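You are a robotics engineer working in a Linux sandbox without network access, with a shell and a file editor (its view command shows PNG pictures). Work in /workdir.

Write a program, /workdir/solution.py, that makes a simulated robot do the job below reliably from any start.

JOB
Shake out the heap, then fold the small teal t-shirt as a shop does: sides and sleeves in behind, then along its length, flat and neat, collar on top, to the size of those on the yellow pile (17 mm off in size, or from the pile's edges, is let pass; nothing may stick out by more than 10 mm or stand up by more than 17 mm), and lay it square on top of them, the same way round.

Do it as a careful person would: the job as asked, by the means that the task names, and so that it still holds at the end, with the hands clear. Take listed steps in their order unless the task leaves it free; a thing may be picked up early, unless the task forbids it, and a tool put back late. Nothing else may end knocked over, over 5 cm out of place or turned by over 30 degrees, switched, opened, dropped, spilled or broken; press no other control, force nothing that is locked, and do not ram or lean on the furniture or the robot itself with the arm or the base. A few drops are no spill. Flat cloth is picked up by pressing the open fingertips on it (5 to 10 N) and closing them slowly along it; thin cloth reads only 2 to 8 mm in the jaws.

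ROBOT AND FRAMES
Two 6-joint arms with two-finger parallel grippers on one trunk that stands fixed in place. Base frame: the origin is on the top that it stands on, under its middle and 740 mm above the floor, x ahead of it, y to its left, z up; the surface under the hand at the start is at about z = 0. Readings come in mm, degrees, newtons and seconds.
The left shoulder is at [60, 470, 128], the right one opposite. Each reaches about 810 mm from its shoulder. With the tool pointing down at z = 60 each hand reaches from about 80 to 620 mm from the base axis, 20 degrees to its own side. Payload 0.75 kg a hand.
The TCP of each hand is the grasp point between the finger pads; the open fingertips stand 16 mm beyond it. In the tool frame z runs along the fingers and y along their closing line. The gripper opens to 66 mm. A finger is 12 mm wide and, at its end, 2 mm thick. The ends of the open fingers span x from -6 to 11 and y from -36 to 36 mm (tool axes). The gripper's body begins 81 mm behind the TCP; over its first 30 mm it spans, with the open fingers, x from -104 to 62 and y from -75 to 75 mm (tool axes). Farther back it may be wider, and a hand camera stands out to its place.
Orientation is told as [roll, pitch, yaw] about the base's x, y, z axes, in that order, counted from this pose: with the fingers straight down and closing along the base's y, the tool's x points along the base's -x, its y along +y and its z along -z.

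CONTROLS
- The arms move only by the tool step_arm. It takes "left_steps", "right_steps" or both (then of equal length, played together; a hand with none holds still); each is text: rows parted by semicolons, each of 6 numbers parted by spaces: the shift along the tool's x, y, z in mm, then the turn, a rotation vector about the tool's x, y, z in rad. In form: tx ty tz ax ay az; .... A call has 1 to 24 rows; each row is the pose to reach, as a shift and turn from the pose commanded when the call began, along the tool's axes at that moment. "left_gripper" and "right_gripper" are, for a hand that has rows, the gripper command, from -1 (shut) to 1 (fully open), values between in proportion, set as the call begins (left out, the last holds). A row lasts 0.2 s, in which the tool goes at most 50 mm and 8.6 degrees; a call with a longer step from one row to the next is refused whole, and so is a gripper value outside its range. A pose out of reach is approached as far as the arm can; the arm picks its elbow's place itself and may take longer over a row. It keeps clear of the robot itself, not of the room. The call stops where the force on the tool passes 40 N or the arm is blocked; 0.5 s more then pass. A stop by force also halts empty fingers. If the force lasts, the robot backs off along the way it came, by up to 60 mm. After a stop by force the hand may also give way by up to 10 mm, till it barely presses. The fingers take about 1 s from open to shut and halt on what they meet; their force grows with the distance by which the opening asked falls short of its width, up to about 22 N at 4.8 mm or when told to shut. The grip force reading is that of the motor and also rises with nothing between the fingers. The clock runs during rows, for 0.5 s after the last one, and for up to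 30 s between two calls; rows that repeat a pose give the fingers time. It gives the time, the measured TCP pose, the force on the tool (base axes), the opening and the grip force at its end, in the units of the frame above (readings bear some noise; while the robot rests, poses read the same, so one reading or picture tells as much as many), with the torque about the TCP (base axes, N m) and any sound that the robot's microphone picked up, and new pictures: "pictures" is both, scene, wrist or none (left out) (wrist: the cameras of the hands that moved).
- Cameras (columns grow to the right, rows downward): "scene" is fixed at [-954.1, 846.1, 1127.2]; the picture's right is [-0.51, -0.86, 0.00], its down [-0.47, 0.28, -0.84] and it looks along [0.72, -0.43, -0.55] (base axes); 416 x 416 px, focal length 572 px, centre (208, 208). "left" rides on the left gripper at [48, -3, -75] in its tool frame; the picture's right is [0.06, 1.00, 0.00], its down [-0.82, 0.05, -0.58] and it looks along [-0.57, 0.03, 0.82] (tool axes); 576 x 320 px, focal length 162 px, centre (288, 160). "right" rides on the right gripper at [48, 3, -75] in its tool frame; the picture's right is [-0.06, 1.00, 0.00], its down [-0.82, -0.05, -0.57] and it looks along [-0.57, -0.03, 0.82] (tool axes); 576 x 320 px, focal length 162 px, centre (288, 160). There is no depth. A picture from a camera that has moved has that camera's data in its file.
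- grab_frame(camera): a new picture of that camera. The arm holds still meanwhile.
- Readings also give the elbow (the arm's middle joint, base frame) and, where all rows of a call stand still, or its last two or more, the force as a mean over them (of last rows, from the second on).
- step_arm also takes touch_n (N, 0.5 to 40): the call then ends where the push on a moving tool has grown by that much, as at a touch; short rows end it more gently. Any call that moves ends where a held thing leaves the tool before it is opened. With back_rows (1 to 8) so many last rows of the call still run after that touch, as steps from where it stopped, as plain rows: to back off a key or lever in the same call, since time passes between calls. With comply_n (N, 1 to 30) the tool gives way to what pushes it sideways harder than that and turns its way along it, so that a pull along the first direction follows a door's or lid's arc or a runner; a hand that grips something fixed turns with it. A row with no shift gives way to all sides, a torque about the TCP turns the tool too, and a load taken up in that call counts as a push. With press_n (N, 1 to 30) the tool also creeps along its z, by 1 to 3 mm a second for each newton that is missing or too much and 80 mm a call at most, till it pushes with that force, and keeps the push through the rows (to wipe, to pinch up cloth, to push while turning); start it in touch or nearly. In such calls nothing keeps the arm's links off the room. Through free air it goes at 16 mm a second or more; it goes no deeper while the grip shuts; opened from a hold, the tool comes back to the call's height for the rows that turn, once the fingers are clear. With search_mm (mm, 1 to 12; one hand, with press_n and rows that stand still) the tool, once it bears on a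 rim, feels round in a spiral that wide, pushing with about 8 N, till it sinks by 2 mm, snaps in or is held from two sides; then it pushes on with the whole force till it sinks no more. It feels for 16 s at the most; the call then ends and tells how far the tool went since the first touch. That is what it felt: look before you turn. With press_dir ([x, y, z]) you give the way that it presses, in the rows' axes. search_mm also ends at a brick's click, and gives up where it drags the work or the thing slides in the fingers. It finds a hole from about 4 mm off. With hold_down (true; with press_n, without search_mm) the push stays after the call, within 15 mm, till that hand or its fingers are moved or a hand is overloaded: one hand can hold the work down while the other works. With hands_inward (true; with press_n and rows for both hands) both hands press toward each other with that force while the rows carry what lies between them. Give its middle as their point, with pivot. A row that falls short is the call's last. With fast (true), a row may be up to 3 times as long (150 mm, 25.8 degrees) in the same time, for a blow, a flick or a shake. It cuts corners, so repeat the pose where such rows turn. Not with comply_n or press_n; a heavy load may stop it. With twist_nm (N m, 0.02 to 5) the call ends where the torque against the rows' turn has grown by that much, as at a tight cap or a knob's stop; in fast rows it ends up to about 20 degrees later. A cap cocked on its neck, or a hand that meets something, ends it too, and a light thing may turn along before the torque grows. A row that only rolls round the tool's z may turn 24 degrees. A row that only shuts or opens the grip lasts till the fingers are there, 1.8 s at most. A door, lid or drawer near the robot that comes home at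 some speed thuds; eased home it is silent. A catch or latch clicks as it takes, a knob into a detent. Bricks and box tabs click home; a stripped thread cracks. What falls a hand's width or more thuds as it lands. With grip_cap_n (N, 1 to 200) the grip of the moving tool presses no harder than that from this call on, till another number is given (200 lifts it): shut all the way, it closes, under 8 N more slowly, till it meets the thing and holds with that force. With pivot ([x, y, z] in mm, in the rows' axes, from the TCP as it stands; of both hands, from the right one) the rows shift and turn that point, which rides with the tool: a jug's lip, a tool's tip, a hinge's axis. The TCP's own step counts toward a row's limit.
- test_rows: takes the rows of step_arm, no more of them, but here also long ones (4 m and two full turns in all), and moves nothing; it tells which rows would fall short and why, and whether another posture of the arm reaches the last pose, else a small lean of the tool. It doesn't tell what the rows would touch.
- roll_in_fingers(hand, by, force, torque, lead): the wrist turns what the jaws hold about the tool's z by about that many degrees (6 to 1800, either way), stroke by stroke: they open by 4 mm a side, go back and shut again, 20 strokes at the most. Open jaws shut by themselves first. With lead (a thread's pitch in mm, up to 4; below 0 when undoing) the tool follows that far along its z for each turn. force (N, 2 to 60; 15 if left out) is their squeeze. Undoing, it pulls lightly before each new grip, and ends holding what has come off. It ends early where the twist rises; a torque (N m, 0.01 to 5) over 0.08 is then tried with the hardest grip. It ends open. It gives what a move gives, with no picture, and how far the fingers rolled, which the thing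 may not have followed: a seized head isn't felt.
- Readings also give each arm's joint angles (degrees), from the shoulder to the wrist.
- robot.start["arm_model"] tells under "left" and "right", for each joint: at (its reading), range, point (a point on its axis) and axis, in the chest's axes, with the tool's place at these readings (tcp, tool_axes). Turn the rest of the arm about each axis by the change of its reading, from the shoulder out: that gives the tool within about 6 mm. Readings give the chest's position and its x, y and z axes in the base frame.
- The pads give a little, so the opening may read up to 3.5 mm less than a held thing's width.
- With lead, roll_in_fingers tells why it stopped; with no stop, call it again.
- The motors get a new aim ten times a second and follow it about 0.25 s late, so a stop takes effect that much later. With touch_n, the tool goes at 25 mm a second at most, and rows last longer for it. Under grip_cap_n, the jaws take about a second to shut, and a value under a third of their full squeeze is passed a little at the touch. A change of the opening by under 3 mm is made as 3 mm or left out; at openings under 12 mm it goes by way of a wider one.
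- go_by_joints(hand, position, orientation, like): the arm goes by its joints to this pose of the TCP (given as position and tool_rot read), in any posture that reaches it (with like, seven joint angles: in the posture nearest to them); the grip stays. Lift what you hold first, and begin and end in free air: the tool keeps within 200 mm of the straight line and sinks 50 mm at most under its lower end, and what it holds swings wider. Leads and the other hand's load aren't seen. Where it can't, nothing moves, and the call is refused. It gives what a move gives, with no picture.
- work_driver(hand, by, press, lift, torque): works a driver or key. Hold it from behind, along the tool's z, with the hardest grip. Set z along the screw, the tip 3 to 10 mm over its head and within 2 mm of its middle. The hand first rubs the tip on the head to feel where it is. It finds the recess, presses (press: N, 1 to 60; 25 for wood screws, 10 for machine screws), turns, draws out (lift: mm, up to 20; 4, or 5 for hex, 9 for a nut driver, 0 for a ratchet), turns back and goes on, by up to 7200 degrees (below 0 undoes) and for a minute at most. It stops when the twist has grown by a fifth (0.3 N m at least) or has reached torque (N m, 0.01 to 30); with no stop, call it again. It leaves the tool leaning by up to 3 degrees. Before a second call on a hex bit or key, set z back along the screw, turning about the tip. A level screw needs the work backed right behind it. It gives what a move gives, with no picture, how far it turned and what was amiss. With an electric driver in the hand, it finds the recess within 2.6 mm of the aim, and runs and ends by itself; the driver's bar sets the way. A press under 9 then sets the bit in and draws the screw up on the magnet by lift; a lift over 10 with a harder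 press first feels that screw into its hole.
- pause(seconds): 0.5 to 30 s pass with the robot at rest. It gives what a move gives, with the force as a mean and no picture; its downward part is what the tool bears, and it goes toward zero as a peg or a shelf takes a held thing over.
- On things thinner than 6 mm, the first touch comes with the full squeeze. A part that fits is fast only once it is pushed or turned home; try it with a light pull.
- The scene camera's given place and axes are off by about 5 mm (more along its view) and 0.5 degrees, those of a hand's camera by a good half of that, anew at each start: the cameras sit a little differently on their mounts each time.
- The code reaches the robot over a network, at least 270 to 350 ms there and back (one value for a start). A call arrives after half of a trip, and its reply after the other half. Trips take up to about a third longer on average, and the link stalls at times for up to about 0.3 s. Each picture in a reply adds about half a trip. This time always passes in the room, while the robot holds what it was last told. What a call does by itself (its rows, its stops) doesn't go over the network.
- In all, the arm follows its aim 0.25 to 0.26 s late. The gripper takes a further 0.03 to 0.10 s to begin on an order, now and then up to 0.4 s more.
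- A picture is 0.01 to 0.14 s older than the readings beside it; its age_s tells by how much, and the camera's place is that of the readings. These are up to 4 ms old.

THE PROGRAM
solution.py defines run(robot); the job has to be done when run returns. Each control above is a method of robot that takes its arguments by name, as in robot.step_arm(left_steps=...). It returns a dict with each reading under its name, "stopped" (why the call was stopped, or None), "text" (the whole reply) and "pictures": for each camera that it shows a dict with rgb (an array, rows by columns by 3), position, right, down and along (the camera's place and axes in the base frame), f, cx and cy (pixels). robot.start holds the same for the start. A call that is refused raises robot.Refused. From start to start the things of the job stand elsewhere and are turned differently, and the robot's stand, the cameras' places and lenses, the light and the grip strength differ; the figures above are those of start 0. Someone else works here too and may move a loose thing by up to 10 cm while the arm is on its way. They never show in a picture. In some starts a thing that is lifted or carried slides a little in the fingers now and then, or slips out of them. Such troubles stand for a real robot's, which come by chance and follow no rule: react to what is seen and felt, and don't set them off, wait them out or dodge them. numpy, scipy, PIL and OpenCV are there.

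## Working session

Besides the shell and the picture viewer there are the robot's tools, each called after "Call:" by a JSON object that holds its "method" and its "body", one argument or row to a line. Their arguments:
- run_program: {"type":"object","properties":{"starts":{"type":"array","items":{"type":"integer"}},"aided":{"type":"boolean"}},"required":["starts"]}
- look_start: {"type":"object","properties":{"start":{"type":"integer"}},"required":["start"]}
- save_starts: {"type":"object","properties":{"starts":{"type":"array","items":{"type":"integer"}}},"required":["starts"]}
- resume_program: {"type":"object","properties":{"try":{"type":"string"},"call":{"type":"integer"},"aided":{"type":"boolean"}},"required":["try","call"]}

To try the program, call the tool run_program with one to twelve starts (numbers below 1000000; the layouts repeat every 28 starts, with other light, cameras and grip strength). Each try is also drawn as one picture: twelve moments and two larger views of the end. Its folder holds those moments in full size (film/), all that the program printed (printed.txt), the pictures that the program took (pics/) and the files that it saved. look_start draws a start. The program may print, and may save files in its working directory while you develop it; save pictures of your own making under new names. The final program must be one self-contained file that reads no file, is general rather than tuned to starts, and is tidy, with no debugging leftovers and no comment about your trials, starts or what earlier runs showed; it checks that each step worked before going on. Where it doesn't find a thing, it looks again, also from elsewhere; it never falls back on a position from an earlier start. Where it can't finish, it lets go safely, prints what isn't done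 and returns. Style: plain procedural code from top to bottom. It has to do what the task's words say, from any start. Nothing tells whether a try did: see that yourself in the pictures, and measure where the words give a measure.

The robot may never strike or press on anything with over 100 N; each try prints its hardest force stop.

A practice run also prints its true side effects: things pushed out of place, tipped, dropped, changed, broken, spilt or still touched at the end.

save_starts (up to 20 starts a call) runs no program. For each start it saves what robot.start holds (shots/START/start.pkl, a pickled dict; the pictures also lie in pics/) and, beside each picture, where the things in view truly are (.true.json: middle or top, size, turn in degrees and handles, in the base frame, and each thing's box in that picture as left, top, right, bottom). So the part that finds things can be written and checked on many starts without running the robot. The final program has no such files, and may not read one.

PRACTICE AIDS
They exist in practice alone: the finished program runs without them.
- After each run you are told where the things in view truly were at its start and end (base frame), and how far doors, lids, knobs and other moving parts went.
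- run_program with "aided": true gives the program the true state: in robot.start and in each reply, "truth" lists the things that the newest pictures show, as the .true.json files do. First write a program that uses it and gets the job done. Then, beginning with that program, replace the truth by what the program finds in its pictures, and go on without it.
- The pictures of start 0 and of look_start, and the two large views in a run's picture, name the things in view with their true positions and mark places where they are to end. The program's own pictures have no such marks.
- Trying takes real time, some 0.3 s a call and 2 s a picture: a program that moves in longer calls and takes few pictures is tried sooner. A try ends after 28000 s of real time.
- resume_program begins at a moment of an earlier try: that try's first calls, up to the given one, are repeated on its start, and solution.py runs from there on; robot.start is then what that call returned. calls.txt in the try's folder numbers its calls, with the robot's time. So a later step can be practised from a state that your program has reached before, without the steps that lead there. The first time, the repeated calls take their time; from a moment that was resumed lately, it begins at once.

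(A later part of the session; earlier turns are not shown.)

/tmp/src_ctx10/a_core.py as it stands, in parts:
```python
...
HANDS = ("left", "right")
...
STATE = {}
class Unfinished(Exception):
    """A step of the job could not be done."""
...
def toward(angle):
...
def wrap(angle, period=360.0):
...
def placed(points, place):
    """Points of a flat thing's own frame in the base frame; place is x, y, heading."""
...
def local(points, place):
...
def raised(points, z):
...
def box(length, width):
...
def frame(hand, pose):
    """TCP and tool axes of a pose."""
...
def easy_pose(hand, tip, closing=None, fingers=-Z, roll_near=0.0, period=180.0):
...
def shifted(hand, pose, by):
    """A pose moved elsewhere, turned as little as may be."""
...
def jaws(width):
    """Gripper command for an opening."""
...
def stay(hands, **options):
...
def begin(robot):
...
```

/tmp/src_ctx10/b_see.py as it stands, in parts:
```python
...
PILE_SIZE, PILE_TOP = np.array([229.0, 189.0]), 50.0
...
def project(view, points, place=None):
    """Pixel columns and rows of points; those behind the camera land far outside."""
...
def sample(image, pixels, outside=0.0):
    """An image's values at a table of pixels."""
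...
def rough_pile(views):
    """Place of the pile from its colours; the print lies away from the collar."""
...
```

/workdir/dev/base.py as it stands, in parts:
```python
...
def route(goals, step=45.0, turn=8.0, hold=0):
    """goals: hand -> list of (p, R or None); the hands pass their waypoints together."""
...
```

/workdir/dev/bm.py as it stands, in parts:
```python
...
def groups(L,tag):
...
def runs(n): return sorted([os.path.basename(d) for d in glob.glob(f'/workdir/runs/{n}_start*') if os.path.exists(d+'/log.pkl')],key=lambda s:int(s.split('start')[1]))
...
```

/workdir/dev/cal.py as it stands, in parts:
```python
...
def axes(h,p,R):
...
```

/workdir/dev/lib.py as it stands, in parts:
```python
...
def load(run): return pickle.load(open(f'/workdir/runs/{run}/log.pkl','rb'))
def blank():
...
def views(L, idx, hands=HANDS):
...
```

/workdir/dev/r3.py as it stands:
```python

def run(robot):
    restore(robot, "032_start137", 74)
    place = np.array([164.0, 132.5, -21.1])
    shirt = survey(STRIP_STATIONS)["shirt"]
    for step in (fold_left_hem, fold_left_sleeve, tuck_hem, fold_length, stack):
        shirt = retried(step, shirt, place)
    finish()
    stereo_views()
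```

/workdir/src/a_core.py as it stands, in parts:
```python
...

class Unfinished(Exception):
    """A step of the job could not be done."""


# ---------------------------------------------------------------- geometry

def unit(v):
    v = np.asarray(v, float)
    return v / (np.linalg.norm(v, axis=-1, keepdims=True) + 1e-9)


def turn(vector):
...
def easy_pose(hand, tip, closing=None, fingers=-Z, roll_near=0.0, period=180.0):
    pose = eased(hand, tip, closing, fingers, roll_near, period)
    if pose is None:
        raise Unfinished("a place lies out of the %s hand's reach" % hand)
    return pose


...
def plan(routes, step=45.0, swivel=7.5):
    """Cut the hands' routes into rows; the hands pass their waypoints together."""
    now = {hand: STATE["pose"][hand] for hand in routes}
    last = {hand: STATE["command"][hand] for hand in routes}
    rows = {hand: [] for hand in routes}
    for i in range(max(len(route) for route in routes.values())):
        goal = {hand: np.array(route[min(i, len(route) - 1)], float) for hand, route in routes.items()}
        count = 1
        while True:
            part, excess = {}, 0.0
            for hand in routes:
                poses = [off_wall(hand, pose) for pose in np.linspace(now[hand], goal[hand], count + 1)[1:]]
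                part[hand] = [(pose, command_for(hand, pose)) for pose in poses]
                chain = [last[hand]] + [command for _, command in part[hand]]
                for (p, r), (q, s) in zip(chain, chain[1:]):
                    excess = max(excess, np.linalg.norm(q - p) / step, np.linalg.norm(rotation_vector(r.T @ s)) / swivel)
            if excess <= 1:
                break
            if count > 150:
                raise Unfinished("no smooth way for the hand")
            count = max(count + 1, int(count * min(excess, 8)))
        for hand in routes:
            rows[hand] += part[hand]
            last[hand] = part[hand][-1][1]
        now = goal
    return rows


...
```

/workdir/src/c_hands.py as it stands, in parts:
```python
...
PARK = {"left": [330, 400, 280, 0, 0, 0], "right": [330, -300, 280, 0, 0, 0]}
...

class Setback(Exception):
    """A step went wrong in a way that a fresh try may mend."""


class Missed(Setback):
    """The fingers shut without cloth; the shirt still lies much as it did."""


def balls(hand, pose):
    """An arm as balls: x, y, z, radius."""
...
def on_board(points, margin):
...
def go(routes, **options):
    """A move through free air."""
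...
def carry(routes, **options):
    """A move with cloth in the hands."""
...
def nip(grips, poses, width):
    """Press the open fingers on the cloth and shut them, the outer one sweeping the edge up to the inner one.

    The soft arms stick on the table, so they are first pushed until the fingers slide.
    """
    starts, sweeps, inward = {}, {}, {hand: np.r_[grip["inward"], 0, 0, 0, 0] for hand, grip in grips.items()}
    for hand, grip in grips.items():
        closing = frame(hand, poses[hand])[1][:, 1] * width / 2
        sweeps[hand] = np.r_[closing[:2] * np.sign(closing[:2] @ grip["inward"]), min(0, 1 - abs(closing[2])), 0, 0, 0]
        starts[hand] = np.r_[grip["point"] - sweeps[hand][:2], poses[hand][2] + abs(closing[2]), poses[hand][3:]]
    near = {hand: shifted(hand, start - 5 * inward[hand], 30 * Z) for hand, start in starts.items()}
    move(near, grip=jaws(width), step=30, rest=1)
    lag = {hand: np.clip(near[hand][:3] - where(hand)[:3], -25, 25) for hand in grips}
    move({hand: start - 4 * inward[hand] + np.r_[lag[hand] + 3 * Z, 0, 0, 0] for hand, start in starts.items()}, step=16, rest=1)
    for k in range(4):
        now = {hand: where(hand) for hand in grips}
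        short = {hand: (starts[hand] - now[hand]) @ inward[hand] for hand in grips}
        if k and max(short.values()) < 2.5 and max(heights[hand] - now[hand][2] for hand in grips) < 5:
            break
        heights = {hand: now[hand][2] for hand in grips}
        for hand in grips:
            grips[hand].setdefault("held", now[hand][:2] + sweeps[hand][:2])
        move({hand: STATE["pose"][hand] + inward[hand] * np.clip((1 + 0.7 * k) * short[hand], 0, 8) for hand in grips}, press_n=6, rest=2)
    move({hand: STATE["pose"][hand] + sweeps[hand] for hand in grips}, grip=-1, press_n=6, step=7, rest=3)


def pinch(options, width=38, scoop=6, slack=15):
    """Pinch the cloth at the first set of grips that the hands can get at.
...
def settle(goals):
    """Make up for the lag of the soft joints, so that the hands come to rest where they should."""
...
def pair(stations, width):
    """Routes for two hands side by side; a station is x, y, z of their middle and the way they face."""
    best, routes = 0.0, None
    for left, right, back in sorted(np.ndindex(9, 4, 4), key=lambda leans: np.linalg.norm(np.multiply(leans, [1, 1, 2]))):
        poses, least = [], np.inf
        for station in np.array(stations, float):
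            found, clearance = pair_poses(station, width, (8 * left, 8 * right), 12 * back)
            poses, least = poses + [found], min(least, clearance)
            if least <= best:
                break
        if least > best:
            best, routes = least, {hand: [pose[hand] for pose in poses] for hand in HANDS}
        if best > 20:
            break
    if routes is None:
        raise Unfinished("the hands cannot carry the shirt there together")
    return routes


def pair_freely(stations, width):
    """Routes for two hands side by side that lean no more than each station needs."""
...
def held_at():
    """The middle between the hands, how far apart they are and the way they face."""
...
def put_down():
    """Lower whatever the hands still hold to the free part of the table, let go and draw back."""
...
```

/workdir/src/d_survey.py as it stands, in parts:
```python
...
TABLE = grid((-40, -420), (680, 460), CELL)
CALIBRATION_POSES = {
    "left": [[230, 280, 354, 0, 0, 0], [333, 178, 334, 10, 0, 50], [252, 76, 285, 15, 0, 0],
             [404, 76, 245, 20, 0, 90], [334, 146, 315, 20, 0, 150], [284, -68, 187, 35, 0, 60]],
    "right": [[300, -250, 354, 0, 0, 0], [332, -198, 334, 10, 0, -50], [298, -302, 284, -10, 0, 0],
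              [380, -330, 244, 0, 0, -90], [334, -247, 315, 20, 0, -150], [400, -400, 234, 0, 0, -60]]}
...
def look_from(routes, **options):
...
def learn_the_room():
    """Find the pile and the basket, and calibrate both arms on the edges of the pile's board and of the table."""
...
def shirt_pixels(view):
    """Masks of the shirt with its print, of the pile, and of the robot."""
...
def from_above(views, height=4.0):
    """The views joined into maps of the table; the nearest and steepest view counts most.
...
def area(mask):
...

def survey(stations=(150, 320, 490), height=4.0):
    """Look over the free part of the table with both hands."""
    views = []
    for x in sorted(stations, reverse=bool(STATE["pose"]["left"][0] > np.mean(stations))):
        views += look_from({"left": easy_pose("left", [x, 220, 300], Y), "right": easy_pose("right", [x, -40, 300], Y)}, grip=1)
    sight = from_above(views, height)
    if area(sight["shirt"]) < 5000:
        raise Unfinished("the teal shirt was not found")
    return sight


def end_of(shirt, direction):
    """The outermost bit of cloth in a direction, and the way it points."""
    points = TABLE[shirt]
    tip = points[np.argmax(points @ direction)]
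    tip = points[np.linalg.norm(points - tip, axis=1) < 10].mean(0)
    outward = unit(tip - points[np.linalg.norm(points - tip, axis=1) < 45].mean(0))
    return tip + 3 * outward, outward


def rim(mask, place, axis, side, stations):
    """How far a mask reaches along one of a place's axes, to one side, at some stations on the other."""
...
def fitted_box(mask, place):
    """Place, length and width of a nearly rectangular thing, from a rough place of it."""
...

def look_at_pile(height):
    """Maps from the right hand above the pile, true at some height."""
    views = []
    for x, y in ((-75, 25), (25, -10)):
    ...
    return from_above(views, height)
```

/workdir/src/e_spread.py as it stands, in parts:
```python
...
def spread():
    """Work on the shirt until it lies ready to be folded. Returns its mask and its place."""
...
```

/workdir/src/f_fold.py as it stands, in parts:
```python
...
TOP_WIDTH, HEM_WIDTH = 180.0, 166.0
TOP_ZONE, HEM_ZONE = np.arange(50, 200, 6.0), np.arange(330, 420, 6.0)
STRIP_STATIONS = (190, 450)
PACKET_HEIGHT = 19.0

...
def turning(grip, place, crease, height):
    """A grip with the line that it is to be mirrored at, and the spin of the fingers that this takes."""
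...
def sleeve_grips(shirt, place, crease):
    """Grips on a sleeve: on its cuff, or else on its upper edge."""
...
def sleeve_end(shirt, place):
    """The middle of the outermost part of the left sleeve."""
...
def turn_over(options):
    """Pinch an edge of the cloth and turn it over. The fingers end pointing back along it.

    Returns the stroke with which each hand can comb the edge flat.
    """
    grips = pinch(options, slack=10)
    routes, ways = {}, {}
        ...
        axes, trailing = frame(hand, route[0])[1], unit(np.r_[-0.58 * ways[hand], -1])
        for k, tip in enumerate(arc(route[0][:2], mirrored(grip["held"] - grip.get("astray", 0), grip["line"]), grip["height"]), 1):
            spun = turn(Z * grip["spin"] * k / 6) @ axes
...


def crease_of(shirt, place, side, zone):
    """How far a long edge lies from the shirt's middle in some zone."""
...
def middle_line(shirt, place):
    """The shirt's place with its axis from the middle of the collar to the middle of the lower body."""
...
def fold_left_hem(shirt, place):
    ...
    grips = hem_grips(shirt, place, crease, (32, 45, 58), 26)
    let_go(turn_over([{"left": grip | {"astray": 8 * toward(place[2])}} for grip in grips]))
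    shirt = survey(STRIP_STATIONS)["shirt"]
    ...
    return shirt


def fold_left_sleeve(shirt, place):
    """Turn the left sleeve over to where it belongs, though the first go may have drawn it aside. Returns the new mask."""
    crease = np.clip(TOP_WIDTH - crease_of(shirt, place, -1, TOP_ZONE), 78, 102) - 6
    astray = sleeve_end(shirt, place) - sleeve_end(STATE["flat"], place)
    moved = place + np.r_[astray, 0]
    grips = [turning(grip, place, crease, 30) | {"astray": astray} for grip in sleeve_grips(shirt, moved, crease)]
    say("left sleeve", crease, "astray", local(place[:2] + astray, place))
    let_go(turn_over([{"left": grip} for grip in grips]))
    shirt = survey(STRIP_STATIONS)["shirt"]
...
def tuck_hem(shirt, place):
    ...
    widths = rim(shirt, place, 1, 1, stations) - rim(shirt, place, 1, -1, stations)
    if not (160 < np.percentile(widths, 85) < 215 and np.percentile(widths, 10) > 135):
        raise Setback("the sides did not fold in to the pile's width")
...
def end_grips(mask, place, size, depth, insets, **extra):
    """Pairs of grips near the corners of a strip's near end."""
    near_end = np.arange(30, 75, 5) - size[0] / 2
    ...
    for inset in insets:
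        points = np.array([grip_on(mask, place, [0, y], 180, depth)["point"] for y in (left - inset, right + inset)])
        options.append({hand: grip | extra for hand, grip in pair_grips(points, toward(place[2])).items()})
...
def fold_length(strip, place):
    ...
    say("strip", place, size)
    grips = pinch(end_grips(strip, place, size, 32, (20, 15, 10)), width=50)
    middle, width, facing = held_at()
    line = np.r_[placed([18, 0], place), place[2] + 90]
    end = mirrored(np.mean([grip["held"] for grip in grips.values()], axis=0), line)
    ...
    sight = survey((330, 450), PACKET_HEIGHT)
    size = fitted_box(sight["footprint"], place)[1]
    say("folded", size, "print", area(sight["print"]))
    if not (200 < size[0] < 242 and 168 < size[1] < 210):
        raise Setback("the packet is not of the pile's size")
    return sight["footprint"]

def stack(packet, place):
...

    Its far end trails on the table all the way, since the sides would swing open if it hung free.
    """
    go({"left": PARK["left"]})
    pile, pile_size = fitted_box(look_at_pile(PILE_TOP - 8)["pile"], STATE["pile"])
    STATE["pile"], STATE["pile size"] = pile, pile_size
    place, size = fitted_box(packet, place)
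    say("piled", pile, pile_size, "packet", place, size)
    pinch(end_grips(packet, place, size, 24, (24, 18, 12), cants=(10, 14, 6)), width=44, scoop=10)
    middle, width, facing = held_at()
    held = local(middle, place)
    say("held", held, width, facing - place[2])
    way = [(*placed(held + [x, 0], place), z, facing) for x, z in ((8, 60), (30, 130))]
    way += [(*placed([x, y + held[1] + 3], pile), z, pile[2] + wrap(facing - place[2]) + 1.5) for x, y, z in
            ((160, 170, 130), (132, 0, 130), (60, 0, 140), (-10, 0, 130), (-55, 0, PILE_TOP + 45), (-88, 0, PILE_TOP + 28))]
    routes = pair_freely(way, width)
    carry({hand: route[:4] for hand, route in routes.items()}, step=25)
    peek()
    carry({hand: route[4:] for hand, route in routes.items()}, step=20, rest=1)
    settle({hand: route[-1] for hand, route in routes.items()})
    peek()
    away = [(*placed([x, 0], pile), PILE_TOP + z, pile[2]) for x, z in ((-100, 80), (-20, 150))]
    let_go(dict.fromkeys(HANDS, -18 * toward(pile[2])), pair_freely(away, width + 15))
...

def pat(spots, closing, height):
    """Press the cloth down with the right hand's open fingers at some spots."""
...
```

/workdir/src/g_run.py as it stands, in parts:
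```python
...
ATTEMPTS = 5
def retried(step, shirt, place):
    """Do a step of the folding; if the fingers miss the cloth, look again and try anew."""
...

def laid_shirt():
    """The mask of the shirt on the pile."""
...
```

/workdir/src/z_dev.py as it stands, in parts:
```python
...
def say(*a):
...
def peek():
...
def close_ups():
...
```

View /workdir/v/a.png

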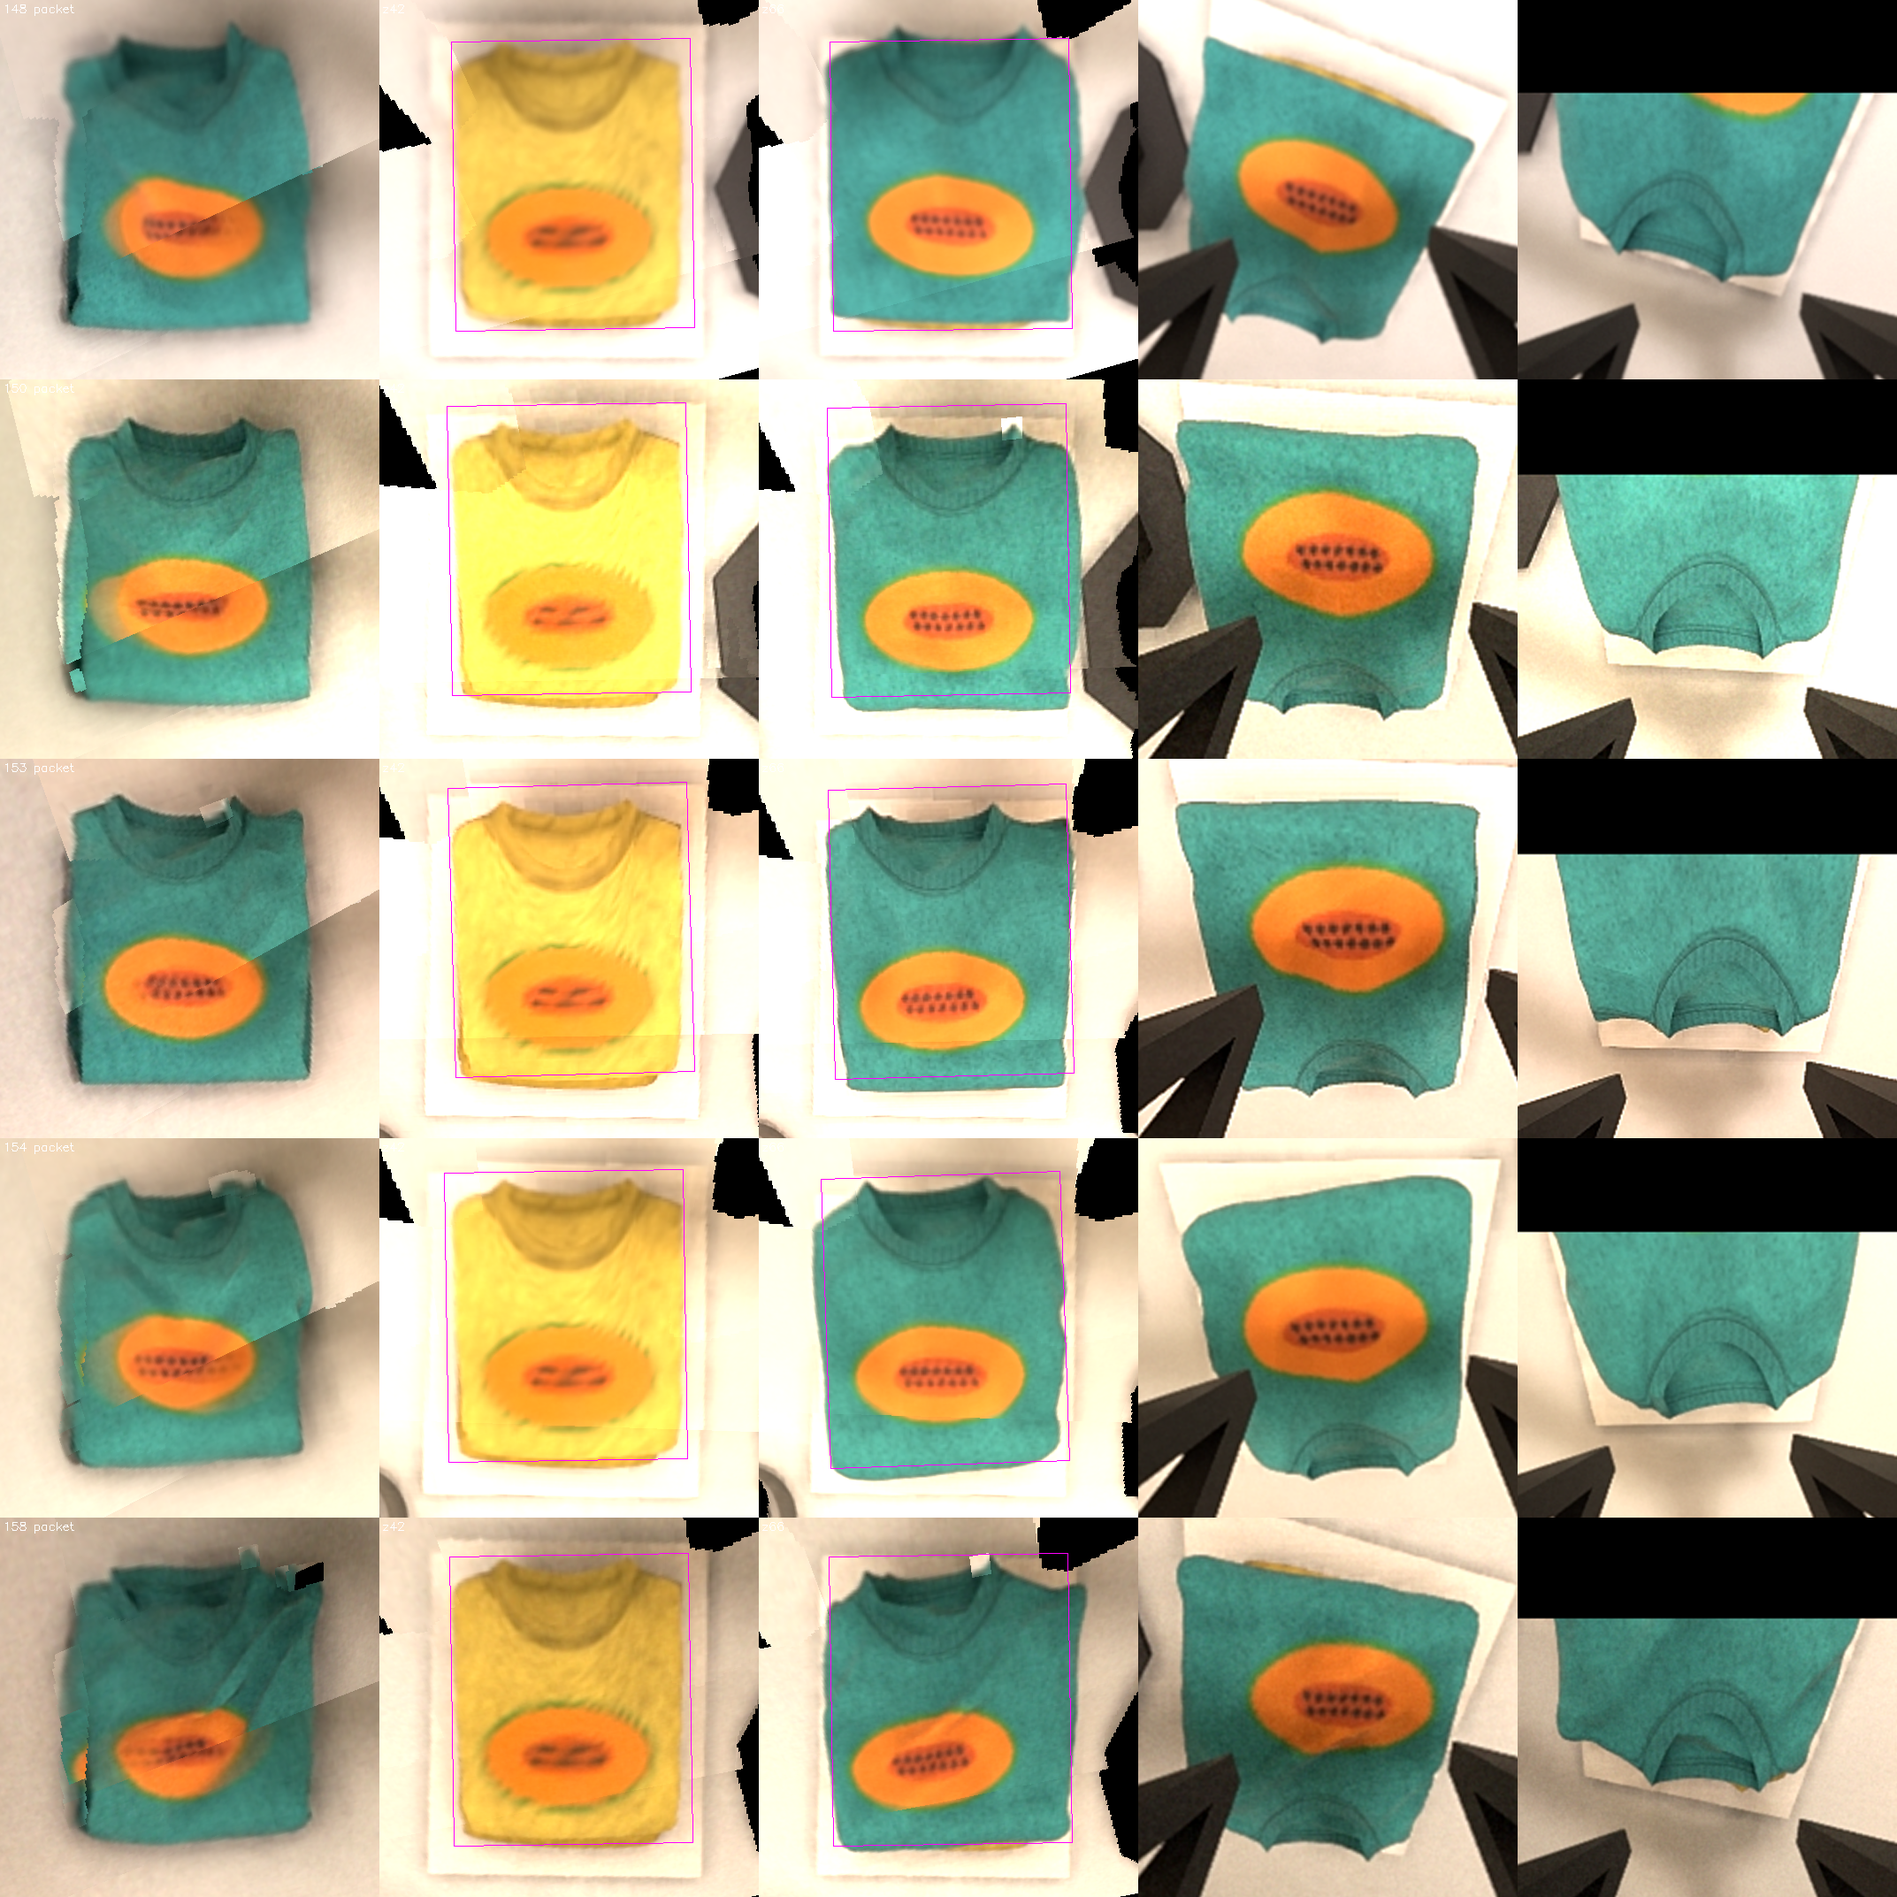

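```bash
cd /workdir; for d in runs/034_start* runs/035_start*; do echo "${d#runs/}"; grep -E "^(right|left \[|left sleeve|tucked)" $d/trace.txt | head -5 | cut -c1-100 | sed 's/^/    /'; done 2>/dev/null | head -90
```

```text
034_start137
    left sleeve 79.8 astray [40.0, -11.9]
    left [85, 92, 85, 84, 84, 84, 83, 91, 85, 87, 88]
    right [-94, -95, -87, -88, -88, -86, -84, -83, -82, -75, -68]
035_start148
    right [-85, -93, -92, -92, -91, -90, -88, -86, -87, -80, -77]
    left sleeve 81.6 astray [27.8, -9.5]
    left [91, 92, 90, 91, 92, 91, 90, 86, 94, 81, 82]
    right [-83, -93, -92, -92, -91, -90, -87, -84, -87, -80, -75]
035_start149
    right [-90, -94, -90, -89, -86, -85, -81, -84, -81, -76, -73]
    left sleeve 81.9 astray [21.5, -10.7]
    left [84, 79, 78, 81, 80, 83, 84, 99, 96, 87, 83]
    right [-87, -94, -90, -89, -88, -83, -79, -80, -77, -72, -68]
035_start150
    right [-91, -91, -90, -87, -87, -85, -81, -81, -81, -73, -71]
    left sleeve 84.1 astray [33.9, -15.5]
    left [98, 96, 90, 90, 92, 90, 88, 100, 89, 87, 85]
    right [-85, -89, -90, -87, -87, -86, -81, -79, -81, -71, -67]
035_start151
    right [-87, -82, -83, -82, -72, -82, -78, -80, -80, -70, -65]
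    left sleeve 91.5 astray [8.0, -8.1]
    left [81, 95, 96, 97, 100, 100, 99, 97, 105, 90, 86]
    right [-87, -82, -83, -82, -82, -79, -76, -77, -76, -67, -63]
035_start152
    right [-94, -94, -91, -90, -90, -89, -86, -86, -86, -83, -77]
    left sleeve 80.6 astray [8.1, -9.7]
    left [92, 94, 98, 98, 100, 99, 96, 92, 86, 84, 79]
    right [-94, -94, -91, -90, -89, -87, -87, -86, -86, -83, -77]
035_start153
    right [-97, -95, -93, -91, -90, -89, -86, -86, -85, -78, -74]
    left sleeve 80.6 astray [38.9, -15.9]
    left [89, 90, 81, 83, 86, 86, 86, 91, 91, 81, 79]
    right [-93, -94, -93, -90, -90, -87, -86, -84, -83, -78, -74]
035_start154
    right [-91, -98, -88, -85, -86, -84, -83, -90, -88, -76, -71]
    left sleeve 81.6 astray [28.7, -8.4]
    left [89, 89, 87, 89, 91, 91, 87, 87, 84, 80, 76]
    right [-90, -98, -87, -83, -86, -84, -83, -89, -88, -77, -71]
035_start155
035_start156
    right [-95, -94, -91, -91, -89, -86, -82, -85, -83, -73, -67]
    left sleeve 80.8 astray [48.4, -34.7]
    left [77, 77, 74, 70, 67, 68, 68, 70, 67, 64, 62]
    right [-96, -96, -93, -91, -90, -87, -84, -85, -83, -73, -67]
035_start157
    right [-82, -80, -82, -81, -79, -79, -81, -80, -78, -75, -73]
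    left sleeve 94.7 astray [28.5, -8.1]
    left [104, 102, 98, 96, 99, 101, 102, 97, 93, 87, 81]
    right [-80, -78, -80, -79, -79, -77, -78, -76, -74, -72, -69]
035_start158
    right [-109, -102, -89, -86, -86, -83, -79, -79, -74, -69, -63]
    left sleeve 79.0 astray [18.0, -16.3]
    left [80, 80, 74, 80, 89, 90, 94, 98, 97, 94, 90]
    right [-109, -102, -89, -86, -85, -82, -79, -79, -74, -70, -65]
035_start159
    right [-92, -92, -90, -88, -86, -86, -82, -81, -84, -77, -71]
    left sleeve 81.6 astray [24.7, -8.2]
    left [83, 83, 84, 87, 89, 91, 91, 91, 87, 83, 83]
    right [-92, -92, -90, -88, -88, -86, -82, -83, -84, -75, -71]
```

```bash
cd /workdir/dev; cat > y3.py <<'E'
from bm import *
import re
def jut(mask, place):
    place,size=fitted_box(mask,place)
    out=[]
    for axis,side in ((1,1),(1,-1),(0,-1),(0,1)):
        st=np.arange(-1,1.001,.025)*size[1-axis]/2
        r=side*rim(mask,place,axis,side,st)-size[axis]/2
        out.append(np.sort(r)[-3])
    return size.round(),np.round(out)
for run in runs('035')+['034_start137']:
    L=load(run); blank(); T=open(f'../runs/{run}/trace.txt').read().split('\n')
    l=[x for x in T if x.startswith('piled')]
    if not l: continue
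    a=[np.array(eval(x)) for x in re.findall(r'\[[^\]]*\]',l[0])]; pile,packet=a[0],a[2]
    G=[g for g in groups(L,'survey') if 'length' in L[g[0]]['tag']]
    o=[jut(from_above(views(L,G[0]),19)['footprint'],packet)]
    G=groups(L,'look_at_pile')
    for g in G[1:3]:
        V=views(L,g[:2]); s=from_above(V,69)
        o.append(jut(s['footprint'],pile))
    y=from_above(V,42)['pile']; yy=np.any([sample(shirt_pixels(v)[1],project(v,raised(TABLE,42)))>.5 for v in V],0)
    out=(np.abs(local(TABLE,pile))>a[1]/2+15).any(-1)
    print(run[9:],*[f'{a} {b}' for a,b in o],'yellow',area(y),area(y&out),area(yy&out),sep=' | ')
E
python y3.py
```

```text
148 | [223. 191.] [ 2.  2.  1. 11.] | [222. 197.] [1. 4. 1. 5.] | [222. 196.] [1. 4. 1. 7.] | yellow | 0.0 | 0.0 | 0.0
150 | [217. 192.] [1. 2. 1. 4.] | [212. 192.] [6. 2. 1. 7.] | [213. 192.] [4. 2. 2. 5.] | yellow | 0.0 | 0.0 | 0.0
151 | [219. 188.] [8. 9. 1. 8.] | [213. 188.] [1. 2. 1. 9.] | yellow | 0.0 | 0.0 | 0.0
152 | [219. 191.] [6. 3. 1. 5.] | [207. 197.] [1. 1. 4. 5.] | [205. 198.] [1. 1. 3. 8.] | yellow | 1108.0 | 0.0 | 0.0
153 | [216. 186.] [1. 2. 1. 7.] | [209. 187.] [3. 3. 1. 9.] | [212. 186.] [2. 3. 1. 8.] | yellow | 0.0 | 0.0 | 0.0
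154 | [215. 187.] [1. 4. 2. 3.] | [219. 191.] [2. 2. 1. 6.] | [221. 191.] [1. 2. 1. 6.] | yellow | 0.0 | 0.0 | 0.0
156 | [224. 180.] [3. 4. 1. 7.] | [223. 174.] [3. 2. 1. 3.] | [221. 174.] [3. 3. 1. 4.] | yellow | 0.0 | 0.0 | 0.0
157 | [212. 192.] [ 2.  1.  1. 18.] | [205. 179.] [1. 5. 1. 7.] | yellow | 1316.0 | 0.0 | 0.0
158 | [216. 197.] [3. 7. 2. 6.] | [210. 195.] [2. 7. 2. 9.] | [213. 196.] [2. 9. 1. 9.] | yellow | 0.0 | 0.0 | 0.0
159 | [214. 195.] [1. 1. 1. 2.] | [197. 195.] [1. 1. 2. 5.] | [196. 195.] [1. 1. 1. 7.] | yellow | 6768.0 | 2692.0 | 2700.0
137 | [213. 196.] [1. 3. 1. 2.] | [207. 195.] [2. 7. 1. 3.] | [209. 195.] [2. 7. 1. 2.] | yellow | 0.0 | 0.0 | 0.0
```

```bash
cd /workdir/dev; cat > y4.py <<'E'
from bm import *
import re
for run in runs('035'):
    L=load(run); blank(); T=open(f'../runs/{run}/trace.txt').read().split('\n')
    l=[x for x in T if x.startswith('READY')]
    if not l: continue
    place=np.array(eval(l[0][6:]))
    i=min(i for i,r in enumerate(L) if 'fold_right' in r.get('tag',''))-1
    t=[t for t in L[i]['truth'] if 'teal' in t['name']][0]
    o=[local(t['neck'][:2],place).round(), local(np.array(t['own_corners'])[:,:2],place).round().astype(int).tolist(), local(np.array(t['corners'])[:,:2],place).round().astype(int).tolist(),local(t['centre'][:2],place).round()]
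    print(run[9:],*o)
    G=[g for g in groups(L,'survey') if 'length' in L[g[0]]['tag']]
    l=[x for x in T if x.startswith('piled')]
    if not l: continue
    a=[np.array(eval(x)) for x in re.findall(r'\[[^\]]*\]',l[0])]; packet=a[2]
    t=[t for t in L[G[0][-1]]['truth'] if 'teal' in t['name']][0]
    print('      packet',a[3],local(t['neck'][:2],packet).round(),local(np.array(t['corners'])[:,:2],packet).round().astype(int).tolist(),local(t['centre'][:2],packet).round(), local(np.array(t['own_corners'])[:,:2],packet).round().astype(int).tolist())
E
python y4.py
```

```text
148 [  4. -16.] [[417, 148], [427, -156], [103, -228], [68, 187]] [[424, -160], [422, 156], [76, 206], [97, -232]] [200.  -7.]
      packet [223.7 191.1] [110.  -5.] [[93, -84], [91, 94], [-111, 88], [-111, -99]] [-13.  -3.] [[36, -5], [68, -16], [-29, 11], [16, 36]]
149 [ 7. -4.] [[424, 153], [427, -135], [100, -238], [91, 215]] [[437, -140], [430, 158], [93, 227], [100, -238]] [208.  -1.]
150 [ 10. -11.] [[424, 167], [434, -144], [88, -221], [95, 229]] [[440, -140], [430, 162], [97, 243], [88, -221]] [207.   3.]
      packet [217.2 191.6] [113.   6.] [[114, -77], [93, 99], [-105, 86], [-97, -92]] [-6.  6.] [[49, 4], [73, 0], [0, 29], [6, 58]]
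151 [11. -2.] [[427, 158], [394, -135], [127, -179], [106, 149]] [[407, -145], [427, 158], [54, 176], [46, -140]] [199.   4.]
      packet [219.2 187.9] [106.  -3.] [[93, -76], [98, 70], [-107, 90], [-103, -96]] [-18.  -7.] [[58, 7], [57, -19], [-56, -42], [-58, 44]]
152 [10.  0.] [[426, 165], [428, -150], [119, -216], [118, 184]] [[428, -150], [426, 165], [56, 184], [61, -177]] [203.   5.]
      packet [218.6 190.6] [103.   5.] [[104, -78], [96, 84], [-113, 97], [-105, -93]] [-12.   7.] [[45, 16], [69, -7], [26, 34], [-23, 38]]
153 [11. -7.] [[430, 161], [434, -155], [86, -221], [93, 231]] [[434, -155], [430, 161], [93, 231], [93, -231]] [209.  -0.]
      packet [215.7 185.8] [112.  11.] [[107, -85], [101, 94], [-105, 85], [-98, -90]] [-1.  4.] [[60, 0], [74, -6], [37, 40], [-1, 65]]
154 [  4. -13.] [[416, 157], [432, -142], [91, -200], [84, 224]] [[427, -147], [419, 169], [91, 236], [90, -209]] [202.   5.]
      packet [215.3 187.5] [105.  14.] [[94, -67], [92, 98], [-109, 97], [-100, -84]] [-14.  10.] [[43, 6], [70, 5], [-33, 6], [-1, 55]]
156 [  6. -16.] [[414, 153], [431, -150], [109, -222], [88, 218]] [[438, -146], [422, 158], [93, 225], [96, -222]] [205.  -2.]
      packet [223.6 180.7] [120. -11.] [[108, -92], [97, 81], [-109, 74], [-105, -84]] [-5.  1.] [[50, -4], [60, -10], [24, 35], [2, 83]]
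157 [15. -1.] [[437, 153], [431, -157], [98, -238], [106, 228]] [[431, -157], [437, 153], [96, 232], [98, -238]] [207.   1.]
      packet [212.2 192.4] [113. -13.] [[119, -85], [98, 89], [-95, 93], [-95, -94]] [-0. -2.] [[55, 5], [74, -6], [28, 48], [28, -12]]
158 [ 6. -7.] [[417, 139], [421, -156], [100, -206], [105, 168]] [[420, -157], [418, 146], [58, 185], [62, -188]] [195.  -1.]
      packet [216.4 196.9] [104.  -1.] [[93, -104], [88, 82], [-106, 81], [-100, -90]] [-10.  -7.] [[60, 5], [73, -20], [28, -37], [-37, 43]]
159 [  6. -18.] [[418, 150], [434, -144], [110, -208], [84, 223]] [[439, -142], [422, 161], [84, 223], [97, -211]] [204.  -1.]
      packet [214.4 195. ] [117.  -5.] [[113, -85], [89, 84], [-104, 92], [-100, -95]] [-5.  0.] [[52, -5], [80, -13], [-14, -20], [-19, 32]]
```

```bash
cd /workdir; rm -rf /tmp/src_ctx11; cp -r src /tmp/src_ctx11; python - <<'E'
import re
def sub(f,a,b,n=1):
    s=open('src/'+f).read(); assert s.count(a)>=1,(f,a); open('src/'+f,'w').write(s.replace(a,b) if n==0 else s.replace(a,b,n))
# exceptions
sub('a_core.py','''class Unfinished(Exception):
    """A step of the job could not be done."""
''','''class Unfinished(Exception):
    """The job cannot be done."""


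class Setback(Exception):
    """A step went wrong in a way that a fresh try may mend."""


class Missed(Setback):
    """The fingers shut without cloth; the shirt still lies much as it did."""
''')
sub('c_hands.py','''class Setback(Exception):
    """A step went wrong in a way that a fresh try may mend."""


class Missed(Setback):
    """The fingers shut without cloth; the shirt still lies much as it did."""


''','')
sub('a_core.py','raise Unfinished("a place lies','raise Setback("a place lies')
sub('a_core.py','raise Unfinished("no smooth','raise Setback("no smooth')
sub('c_hands.py','raise Unfinished("the hands cannot carry','raise Setback("the hands cannot carry')
# finger corner
sub('c_hands.py','''        closing = frame(hand, poses[hand])[1][:, 1] * width / 2
''','''        axes = frame(hand, poses[hand])[1]
        closing = axes[:, 1] * width / 2
        corner = abs(closing[2]) + max(-11 * axes[2, 0], 6 * axes[2, 0])
''')
sub('c_hands.py','poses[hand][2] + abs(closing[2]), poses[hand][3:]]','poses[hand][2] + corner, poses[hand][3:]]')
# surveys
s=open('src/d_survey.py').read()
a=s.index('def survey('); b=s.index('def end_of(')
s=s[:a]+'''def survey(stations=(150, 320, 490), height=4.0):
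    """Look over the free part of the table with both hands; if the shirt is not there, look farther to the sides."""
    views = []
    for row, left, right in ((stations, 220, -40), ((250, 420), 340, -220)):
        for x in sorted(row, reverse=bool(STATE["pose"]["left"][0] > np.mean(row))):
            views += look_from({"left": easy_pose("left", [x, left, 300], Y), "right": easy_pose("right", [x, right, 300], Y)}, grip=1)
        sight = from_above(views, height)
        if area(sight["shirt"]) > 5000:
            return sight
    raise Unfinished("the teal shirt was not found")


'''+s[b:]
a=s.index('def look_at_pile(')
s=s[:a]+'''def sticks_out(mask, place, size):
    """How far a packet juts beyond its sides and its fold."""
    return max(np.sort(side * rim(mask, place, axis, side, np.linspace(-0.5, 0.5, 81) * size[1 - axis]))[-3] - size[axis] / 2
               for axis, side in ((1, 1), (1, -1), (0, -1)))


def pile_views():
    """The right hand's views from above the pile."""
    spots = STATE["pile"][:2] + [[-75, 25], [25, -10]]
    return [look_from({"right": easy_pose("right", np.r_[spot, 275], Y, roll_near=60)}, grip=1)[0] for spot in spots]


def measure_pile():
    """Find the pile's exact place and size. If it is no longer where it was, look again from elsewhere."""
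    for _ in range(3):
        before, mask = STATE["pile"], from_above(pile_views(), PILE_TOP - 8)["pile"]
        if area(mask) > PILE_SIZE.prod() / 2:
            STATE["pile"], STATE["pile size"] = fitted_box(mask, before)
            if np.linalg.norm((STATE["pile"] - before)[:2]) < 40:
                return STATE["pile"]
        else:
            found = rough_pile([look_from({"right": pose})[0] for pose in CALIBRATION_POSES["right"]])
            STATE["pile"] = before if found is None else found
    raise Unfinished("the yellow pile was not found again")
'''
open('src/d_survey.py','w').write(s)
# folding
sub('f_fold.py','grip.get("astray", 0)','grip.get("drift", 0)')
sub('f_fold.py','{"astray": 8 * toward','{"drift": 8 * toward')
sub('f_fold.py','''    crease = np.clip(TOP_WIDTH - crease_of(shirt, place, -1, TOP_ZONE), 78, 102) - 6
    astray = sleeve_end(shirt, place) - sleeve_end(STATE["flat"], place)
    moved = place + np.r_[astray, 0]
    grips = [turning(grip, place, crease, 30) | {"astray": astray} for grip in sleeve_grips(shirt, moved, crease)]
    say("left sleeve", crease, "astray", local(place[:2] + astray, place))
''','''    drift = sleeve_end(shirt, place) - sleeve_end(STATE["flat"], place)
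    drawn_in = np.clip(drift @ toward(place[2] - 90), 10, 40)
    crease = np.clip(TOP_WIDTH - crease_of(shirt, place, -1, TOP_ZONE), 78, 102) - 10 + 0.35 * drawn_in
    grips = [turning(grip, place, crease, 30) | {"drift": drift} for grip in sleeve_grips(shirt, place + np.r_[drift, 0], crease)]
    say("left sleeve", crease, "drift", local(place[:2] + drift, place))
''')
sub('f_fold.py','''    """Pinch an edge of the cloth and turn it over. The fingers end pointing back along it.

    Returns the stroke with which each hand can comb the edge flat.
''','''    """Pinch an edge of the cloth and turn it over. The fingers end pointing back along it.

    A grip's drift is how far the cloth there has been drawn from where it lay flat.
    Returns the stroke with which each hand can comb the edge flat.
''')
sub('f_fold.py','160 < np.percentile(widths, 85) < 215','164 < np.percentile(widths, 85) < 205')
sub('f_fold.py','''    """Pairs of grips near the corners of a strip's near end."""''','''    """Pairs of grips at a strip's near end, each some way in from its left and its right side."""''')
sub('f_fold.py','(left - inset, right + inset)','(left - inset[0], right + inset[1])')
sub('f_fold.py','32, (20, 15, 10)), width=50)','32, ((30, 18), (26, 14), (20, 10))), width=50)')
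sub('f_fold.py','placed([18, 0], place)','placed([21, 0], place)')
sub('f_fold.py','''    size = fitted_box(sight["footprint"], place)[1]
    say("folded", size, "print", area(sight["print"]))
    if not (200 < size[0] < 242 and 168 < size[1] < 210):
        raise Setback("the packet is not of the pile's size")
''','''    place, size = fitted_box(sight["footprint"], place)
    say("folded", size, "print", area(sight["print"]), "juts", sticks_out(sight["footprint"], place, size))
    if np.abs(size - PILE_SIZE + [5, 0]).max() > LEEWAY:
        raise Setback("the packet is not of the pile's size")
    if sticks_out(sight["footprint"], place, size) > 14 or area(sight["print"]) < 3000:
        raise Setback("the packet is not neat")
''')
sub('f_fold.py','PACKET_HEIGHT = 19.0','PACKET_HEIGHT, LEEWAY = 19.0, 17.0')
s=open('src/f_fold.py').read()
a=s.index('    go({"left": PARK["left"]})\n    pile, pile_size'); b=s.index('    away = [(*placed')
s=s[:a]+'''    go({"left": PARK["left"]})
    pile = measure_pile()
    place, size = fitted_box(packet, place)
    say("piled", pile, STATE["pile size"], "packet", place, size)
    pinch(end_grips(packet, place, size, 24, ((24, 24), (18, 18), (12, 12)), cants=(10, 14, 6)), width=44, scoop=10)
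    middle, width, facing = held_at()
    held = local(middle, place)
    say("held", held, width, facing - place[2])
    way = [(*placed(held + [x, 0], place), z, facing) for x, z in ((8, 60), (30, 130))]
    way += [(*placed([x, y + held[1] + 3], pile), z, pile[2] + wrap(facing - place[2]) + 1) for x, y, z in
            ((160, 170, 130), (132, 0, 130), (60, 0, 140), (-10, 0, 135), (-55, 0, PILE_TOP + 62), (-81, 0, PILE_TOP + 48))]
    routes = pair_freely(way, width)
    carry({hand: route[:4] for hand, route in routes.items()}, step=25)
    carry({hand: route[4:] for hand, route in routes.items()}, step=20, rest=1)
    settle({hand: route[-1] for hand, route in routes.items()})
    carry({hand: shifted(hand, STATE["pose"][hand], np.r_[-6 * toward(pile[2]), -20]) for hand in HANDS}, step=10, rest=1)
    peek()
'''+s[b:]
s=s.replace('''    Its far end trails on the table all the way, since the sides would swing open if it hung free.
''','''    Its far end trails on the table all the way, since the sides would swing open if it hung free.
    The hands come down only at the end, so that they do not drag the pile along.
''')
a=s.index('def pat(')
s=s[:a]+'''def pat_flat():
    """Press the packet down all round with the right hand's open fingers."""
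    pile = STATE["pile"]
    for spot in placed([[86, 52], [86, -52], [8, -55], [8, 55], [-80, 62], [-80, -62]], pile):
        pose = easy_pose("right", np.r_[spot, PILE_TOP + 75], toward(pile[2]), roll_near=STATE["pose"]["right"][5] / 2)
        go({"right": pose}, grip=jaws(36))
        go({"right": shifted("right", pose, -40 * Z)}, step=20)
        stay(["right"], press_n=7, rest=5)
        go({"right": pose})
'''
open('src/f_fold.py','w').write(s)
s=open('src/g_run.py').read()
a=s.index('def laid_shirt(')
s=s[:a]+'''def check_pile():
    """See that the shirt lies as it should. It shows a little larger than the rounded shirts below it."""
    views, pile, wanted = pile_views(), STATE["pile"], STATE["pile size"] + [5, 14]
    shirt = from_above(views, PILE_TOP + PACKET_HEIGHT)["footprint"]
    beside = (np.abs(local(TABLE, pile)) > STATE["pile size"] / 2 + 15).any(-1)
    if area(shirt) < wanted.prod() / 2:
        raise Setback("the folded shirt is not on the pile")
    laid, size = fitted_box(shirt, pile)
    corners = local(placed(box(*size), laid), pile)
    say("laid", local(laid[:2], pile), laid[2] - pile[2], size, "wanted", wanted, "corners", corners - box(*wanted), "juts", sticks_out(shirt, laid, size))
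    if area(from_above(views, PILE_TOP - 8)["pile"] & beside) > 400:
        raise Setback("the pile has shifted under the shirt")
    if np.abs(size - wanted).max() > LEEWAY or sticks_out(shirt, laid, size) > 10:
        raise Setback("the shirt is not folded neatly to the pile's size")
    if np.abs(corners - box(*wanted)).max() > LEEWAY:
        raise Setback("the folded shirt does not lie square on the pile")


def clear_pile():
    """If the shirt lies on the pile, lift it off by its middle and put it back on the table."""
    for _ in range(3):
        shirt = from_above(pile_views(), PILE_TOP + PACKET_HEIGHT)["footprint"] & on_board(TABLE, -40)
        if area(shirt) < 4000:
            return
        grip = {"point": TABLE[shirt].mean(0), "inside": True, "cants": [1], "floor": PILE_TOP + 15}
        try:
            pinch([{"right": grip | {"inward": toward(angle)}} for angle in (0, 90)], width=56, slack=40)
            carry({"right": shifted("right", STATE["pose"]["right"], 330 * Z)})
        except Setback:
            pass
        put_down()


def fold_and_stack():
    """One attempt at the whole job, from wherever the shirt lies on the table."""
    shirt, place = spread()
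    place = middle_line(shirt, place)
    say("READY", place)
    for step in (fold_right, fold_left_hem, fold_left_sleeve, tuck_hem, fold_length, stack):
        shirt = retried(step, shirt, place)
    pat_flat()
    close_ups()
    check_pile()


def do_job():
    learn_the_room()
    say("pile", STATE["pile"], "basket", STATE["basket"])
    for attempt in range(1, ATTEMPTS + 1):
        try:
            fold_and_stack()
            return
        except Setback as setback:
            say("SETBACK", setback)
            if attempt == ATTEMPTS:
                raise
            put_down()
            clear_pile()


def run(robot):
    begin(robot)
    try:
        do_job()
        print("The shirt is folded and lies on the pile.")
    except Exception as reason:
        say("UNFINISHED", reason, traceback.format_exc())
        print("The shirt is not folded and stacked as asked:", reason)
    try:
        put_down()
    except (Setback, robot.Refused):
        stay(HANDS, grip=jaws(30))
'''
open('src/g_run.py','w').write(s)
E
cat dev/dryF.py dev/drysome.sh; grep -n "look_at_pile\|laid_shirt\|take_off\|fault" -r src dev/fake.py dev/dry*.py dev/r3.py
```

```text
import os
LAY=np.load('/workdir/dev/layouts.npy')[int(os.environ.get("LAY","0"))]
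PILE=LAY[:3].copy()
OFF=np.array(eval(os.environ.get("OFF","[0,0,0]")),float)
def learn_the_room():
    STATE["cap"] = 9999
    STATE["pile"] = PILE.copy(); STATE["basket"]=LAY[3:].copy()
    go({"left": easy_pose("left", [330, 230, 320], Y), "right": PARK["right"]})
CNT={}
def from_above(views,height=0):
    import inspect
    names=[f.function for f in inspect.stack()]
    AX=folding_place()+OFF; SH=np.vstack([HALF_SHIRT,HALF_SHIRT[::-1]*[1,-1]])
    if "laid_shirt" in names:
        CNT["l"]=k=CNT.get("l",0)+1
        P=placed(box(215,186)+([30,0] if os.environ.get("REDO") and k<4 else 0),PILE)
        if os.environ.get("REDO") and k==4: P=box(100,100)+[330,100]
    elif "look_at_pile" in names: P=placed(box(212,180),PILE)
    elif "fold_length" in names: P=placed(box(220,180)+[345,0],AX)
    elif "tuck_hem" in names: P=placed(np.clip(SH,[0,-90],[999,90]),AX)
    elif "fold_left_hem" in names: P=placed(np.array([[0,-90],[437,-90],[437,80],[229,140],[235,180],[152,233],[106,202],[59,131],[10,52]],float),AX)
    elif "fold_left_sleeve" in names: P=placed(np.clip(SH,[0,-90],[999,105 if os.environ.get("TUCK") else 88]),AX)
    elif "fold_right" in names: P=placed(np.clip(SH,[0,-90],[999,999]),AX)
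    elif "hang_and_trail" in names: P=placed(box(330,80),np.array([320,100,-46]))
    else:
        CNT["s"]=k=CNT.get("s",0)+1
        if not os.environ.get("FULL"): k+=4
        O=OPEN_PLACE
        P=[0,box(190,130)+[170,160],
           placed([[20,220],[15,-215],[-100,-165],[-220,-175],[-290,-195],[-280,-20],[-160,170]],O),
           placed([[20,225],[20,-225],[-30,-225],[-40,-158],[-320,-158],[-320,158],[-40,158],[-30,225]],O),
           placed(np.maximum(SH,[60,-999]),AX), placed(SH,AX+[30,-22,12]), placed(SH,AX)][min(k,6)]
    m=drawn(P, TABLE)>0
    return {"shirt":m,"footprint":m,"pile":m,"print":m&False}
cd /workdir; rm -rf /tmp/dry; mkdir -p /tmp/dry
echo $@ | tr ' ' '\n' | OMP_NUM_THREADS=1 xargs -P 2 -I{} sh -c 'LAY={} python dev/fake.py 015_start1 0 > "/tmp/dry/o_{}.txt" 2>&1'
for k in $@; do f=/tmp/dry/o_$k.txt; echo "$k $(grep -m1 READY "$f") $(grep -h '!!gaps' "$f" | sed 's/ t=.*!!gaps/ /; s/^\[[0-9]*\] //; s/.*>\([a-z_]*>[a-z_]*\)/\1/' | tr '\n' ';' | cut -c1-200) $(grep -h '^   !!' "$f" | cut -c7-90 | head -3 | tr '\n' ';') $(grep -h 'Error\|UNFIN\|SETBACK' "$f" | head -1)"; done
src/c_hands.py:115:            grips[hand].setdefault("held", now[hand][:2] + sweeps[hand][:2])
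dev/dryF.py:14:    if "laid_shirt" in names:
dev/dryF.py:18:    elif "look_at_pile" in names: P=placed(box(212,180),PILE)
dev/dryZ.py:11:    if "look_at_pile" in names: P=placed(box(222,184),PILE)
```

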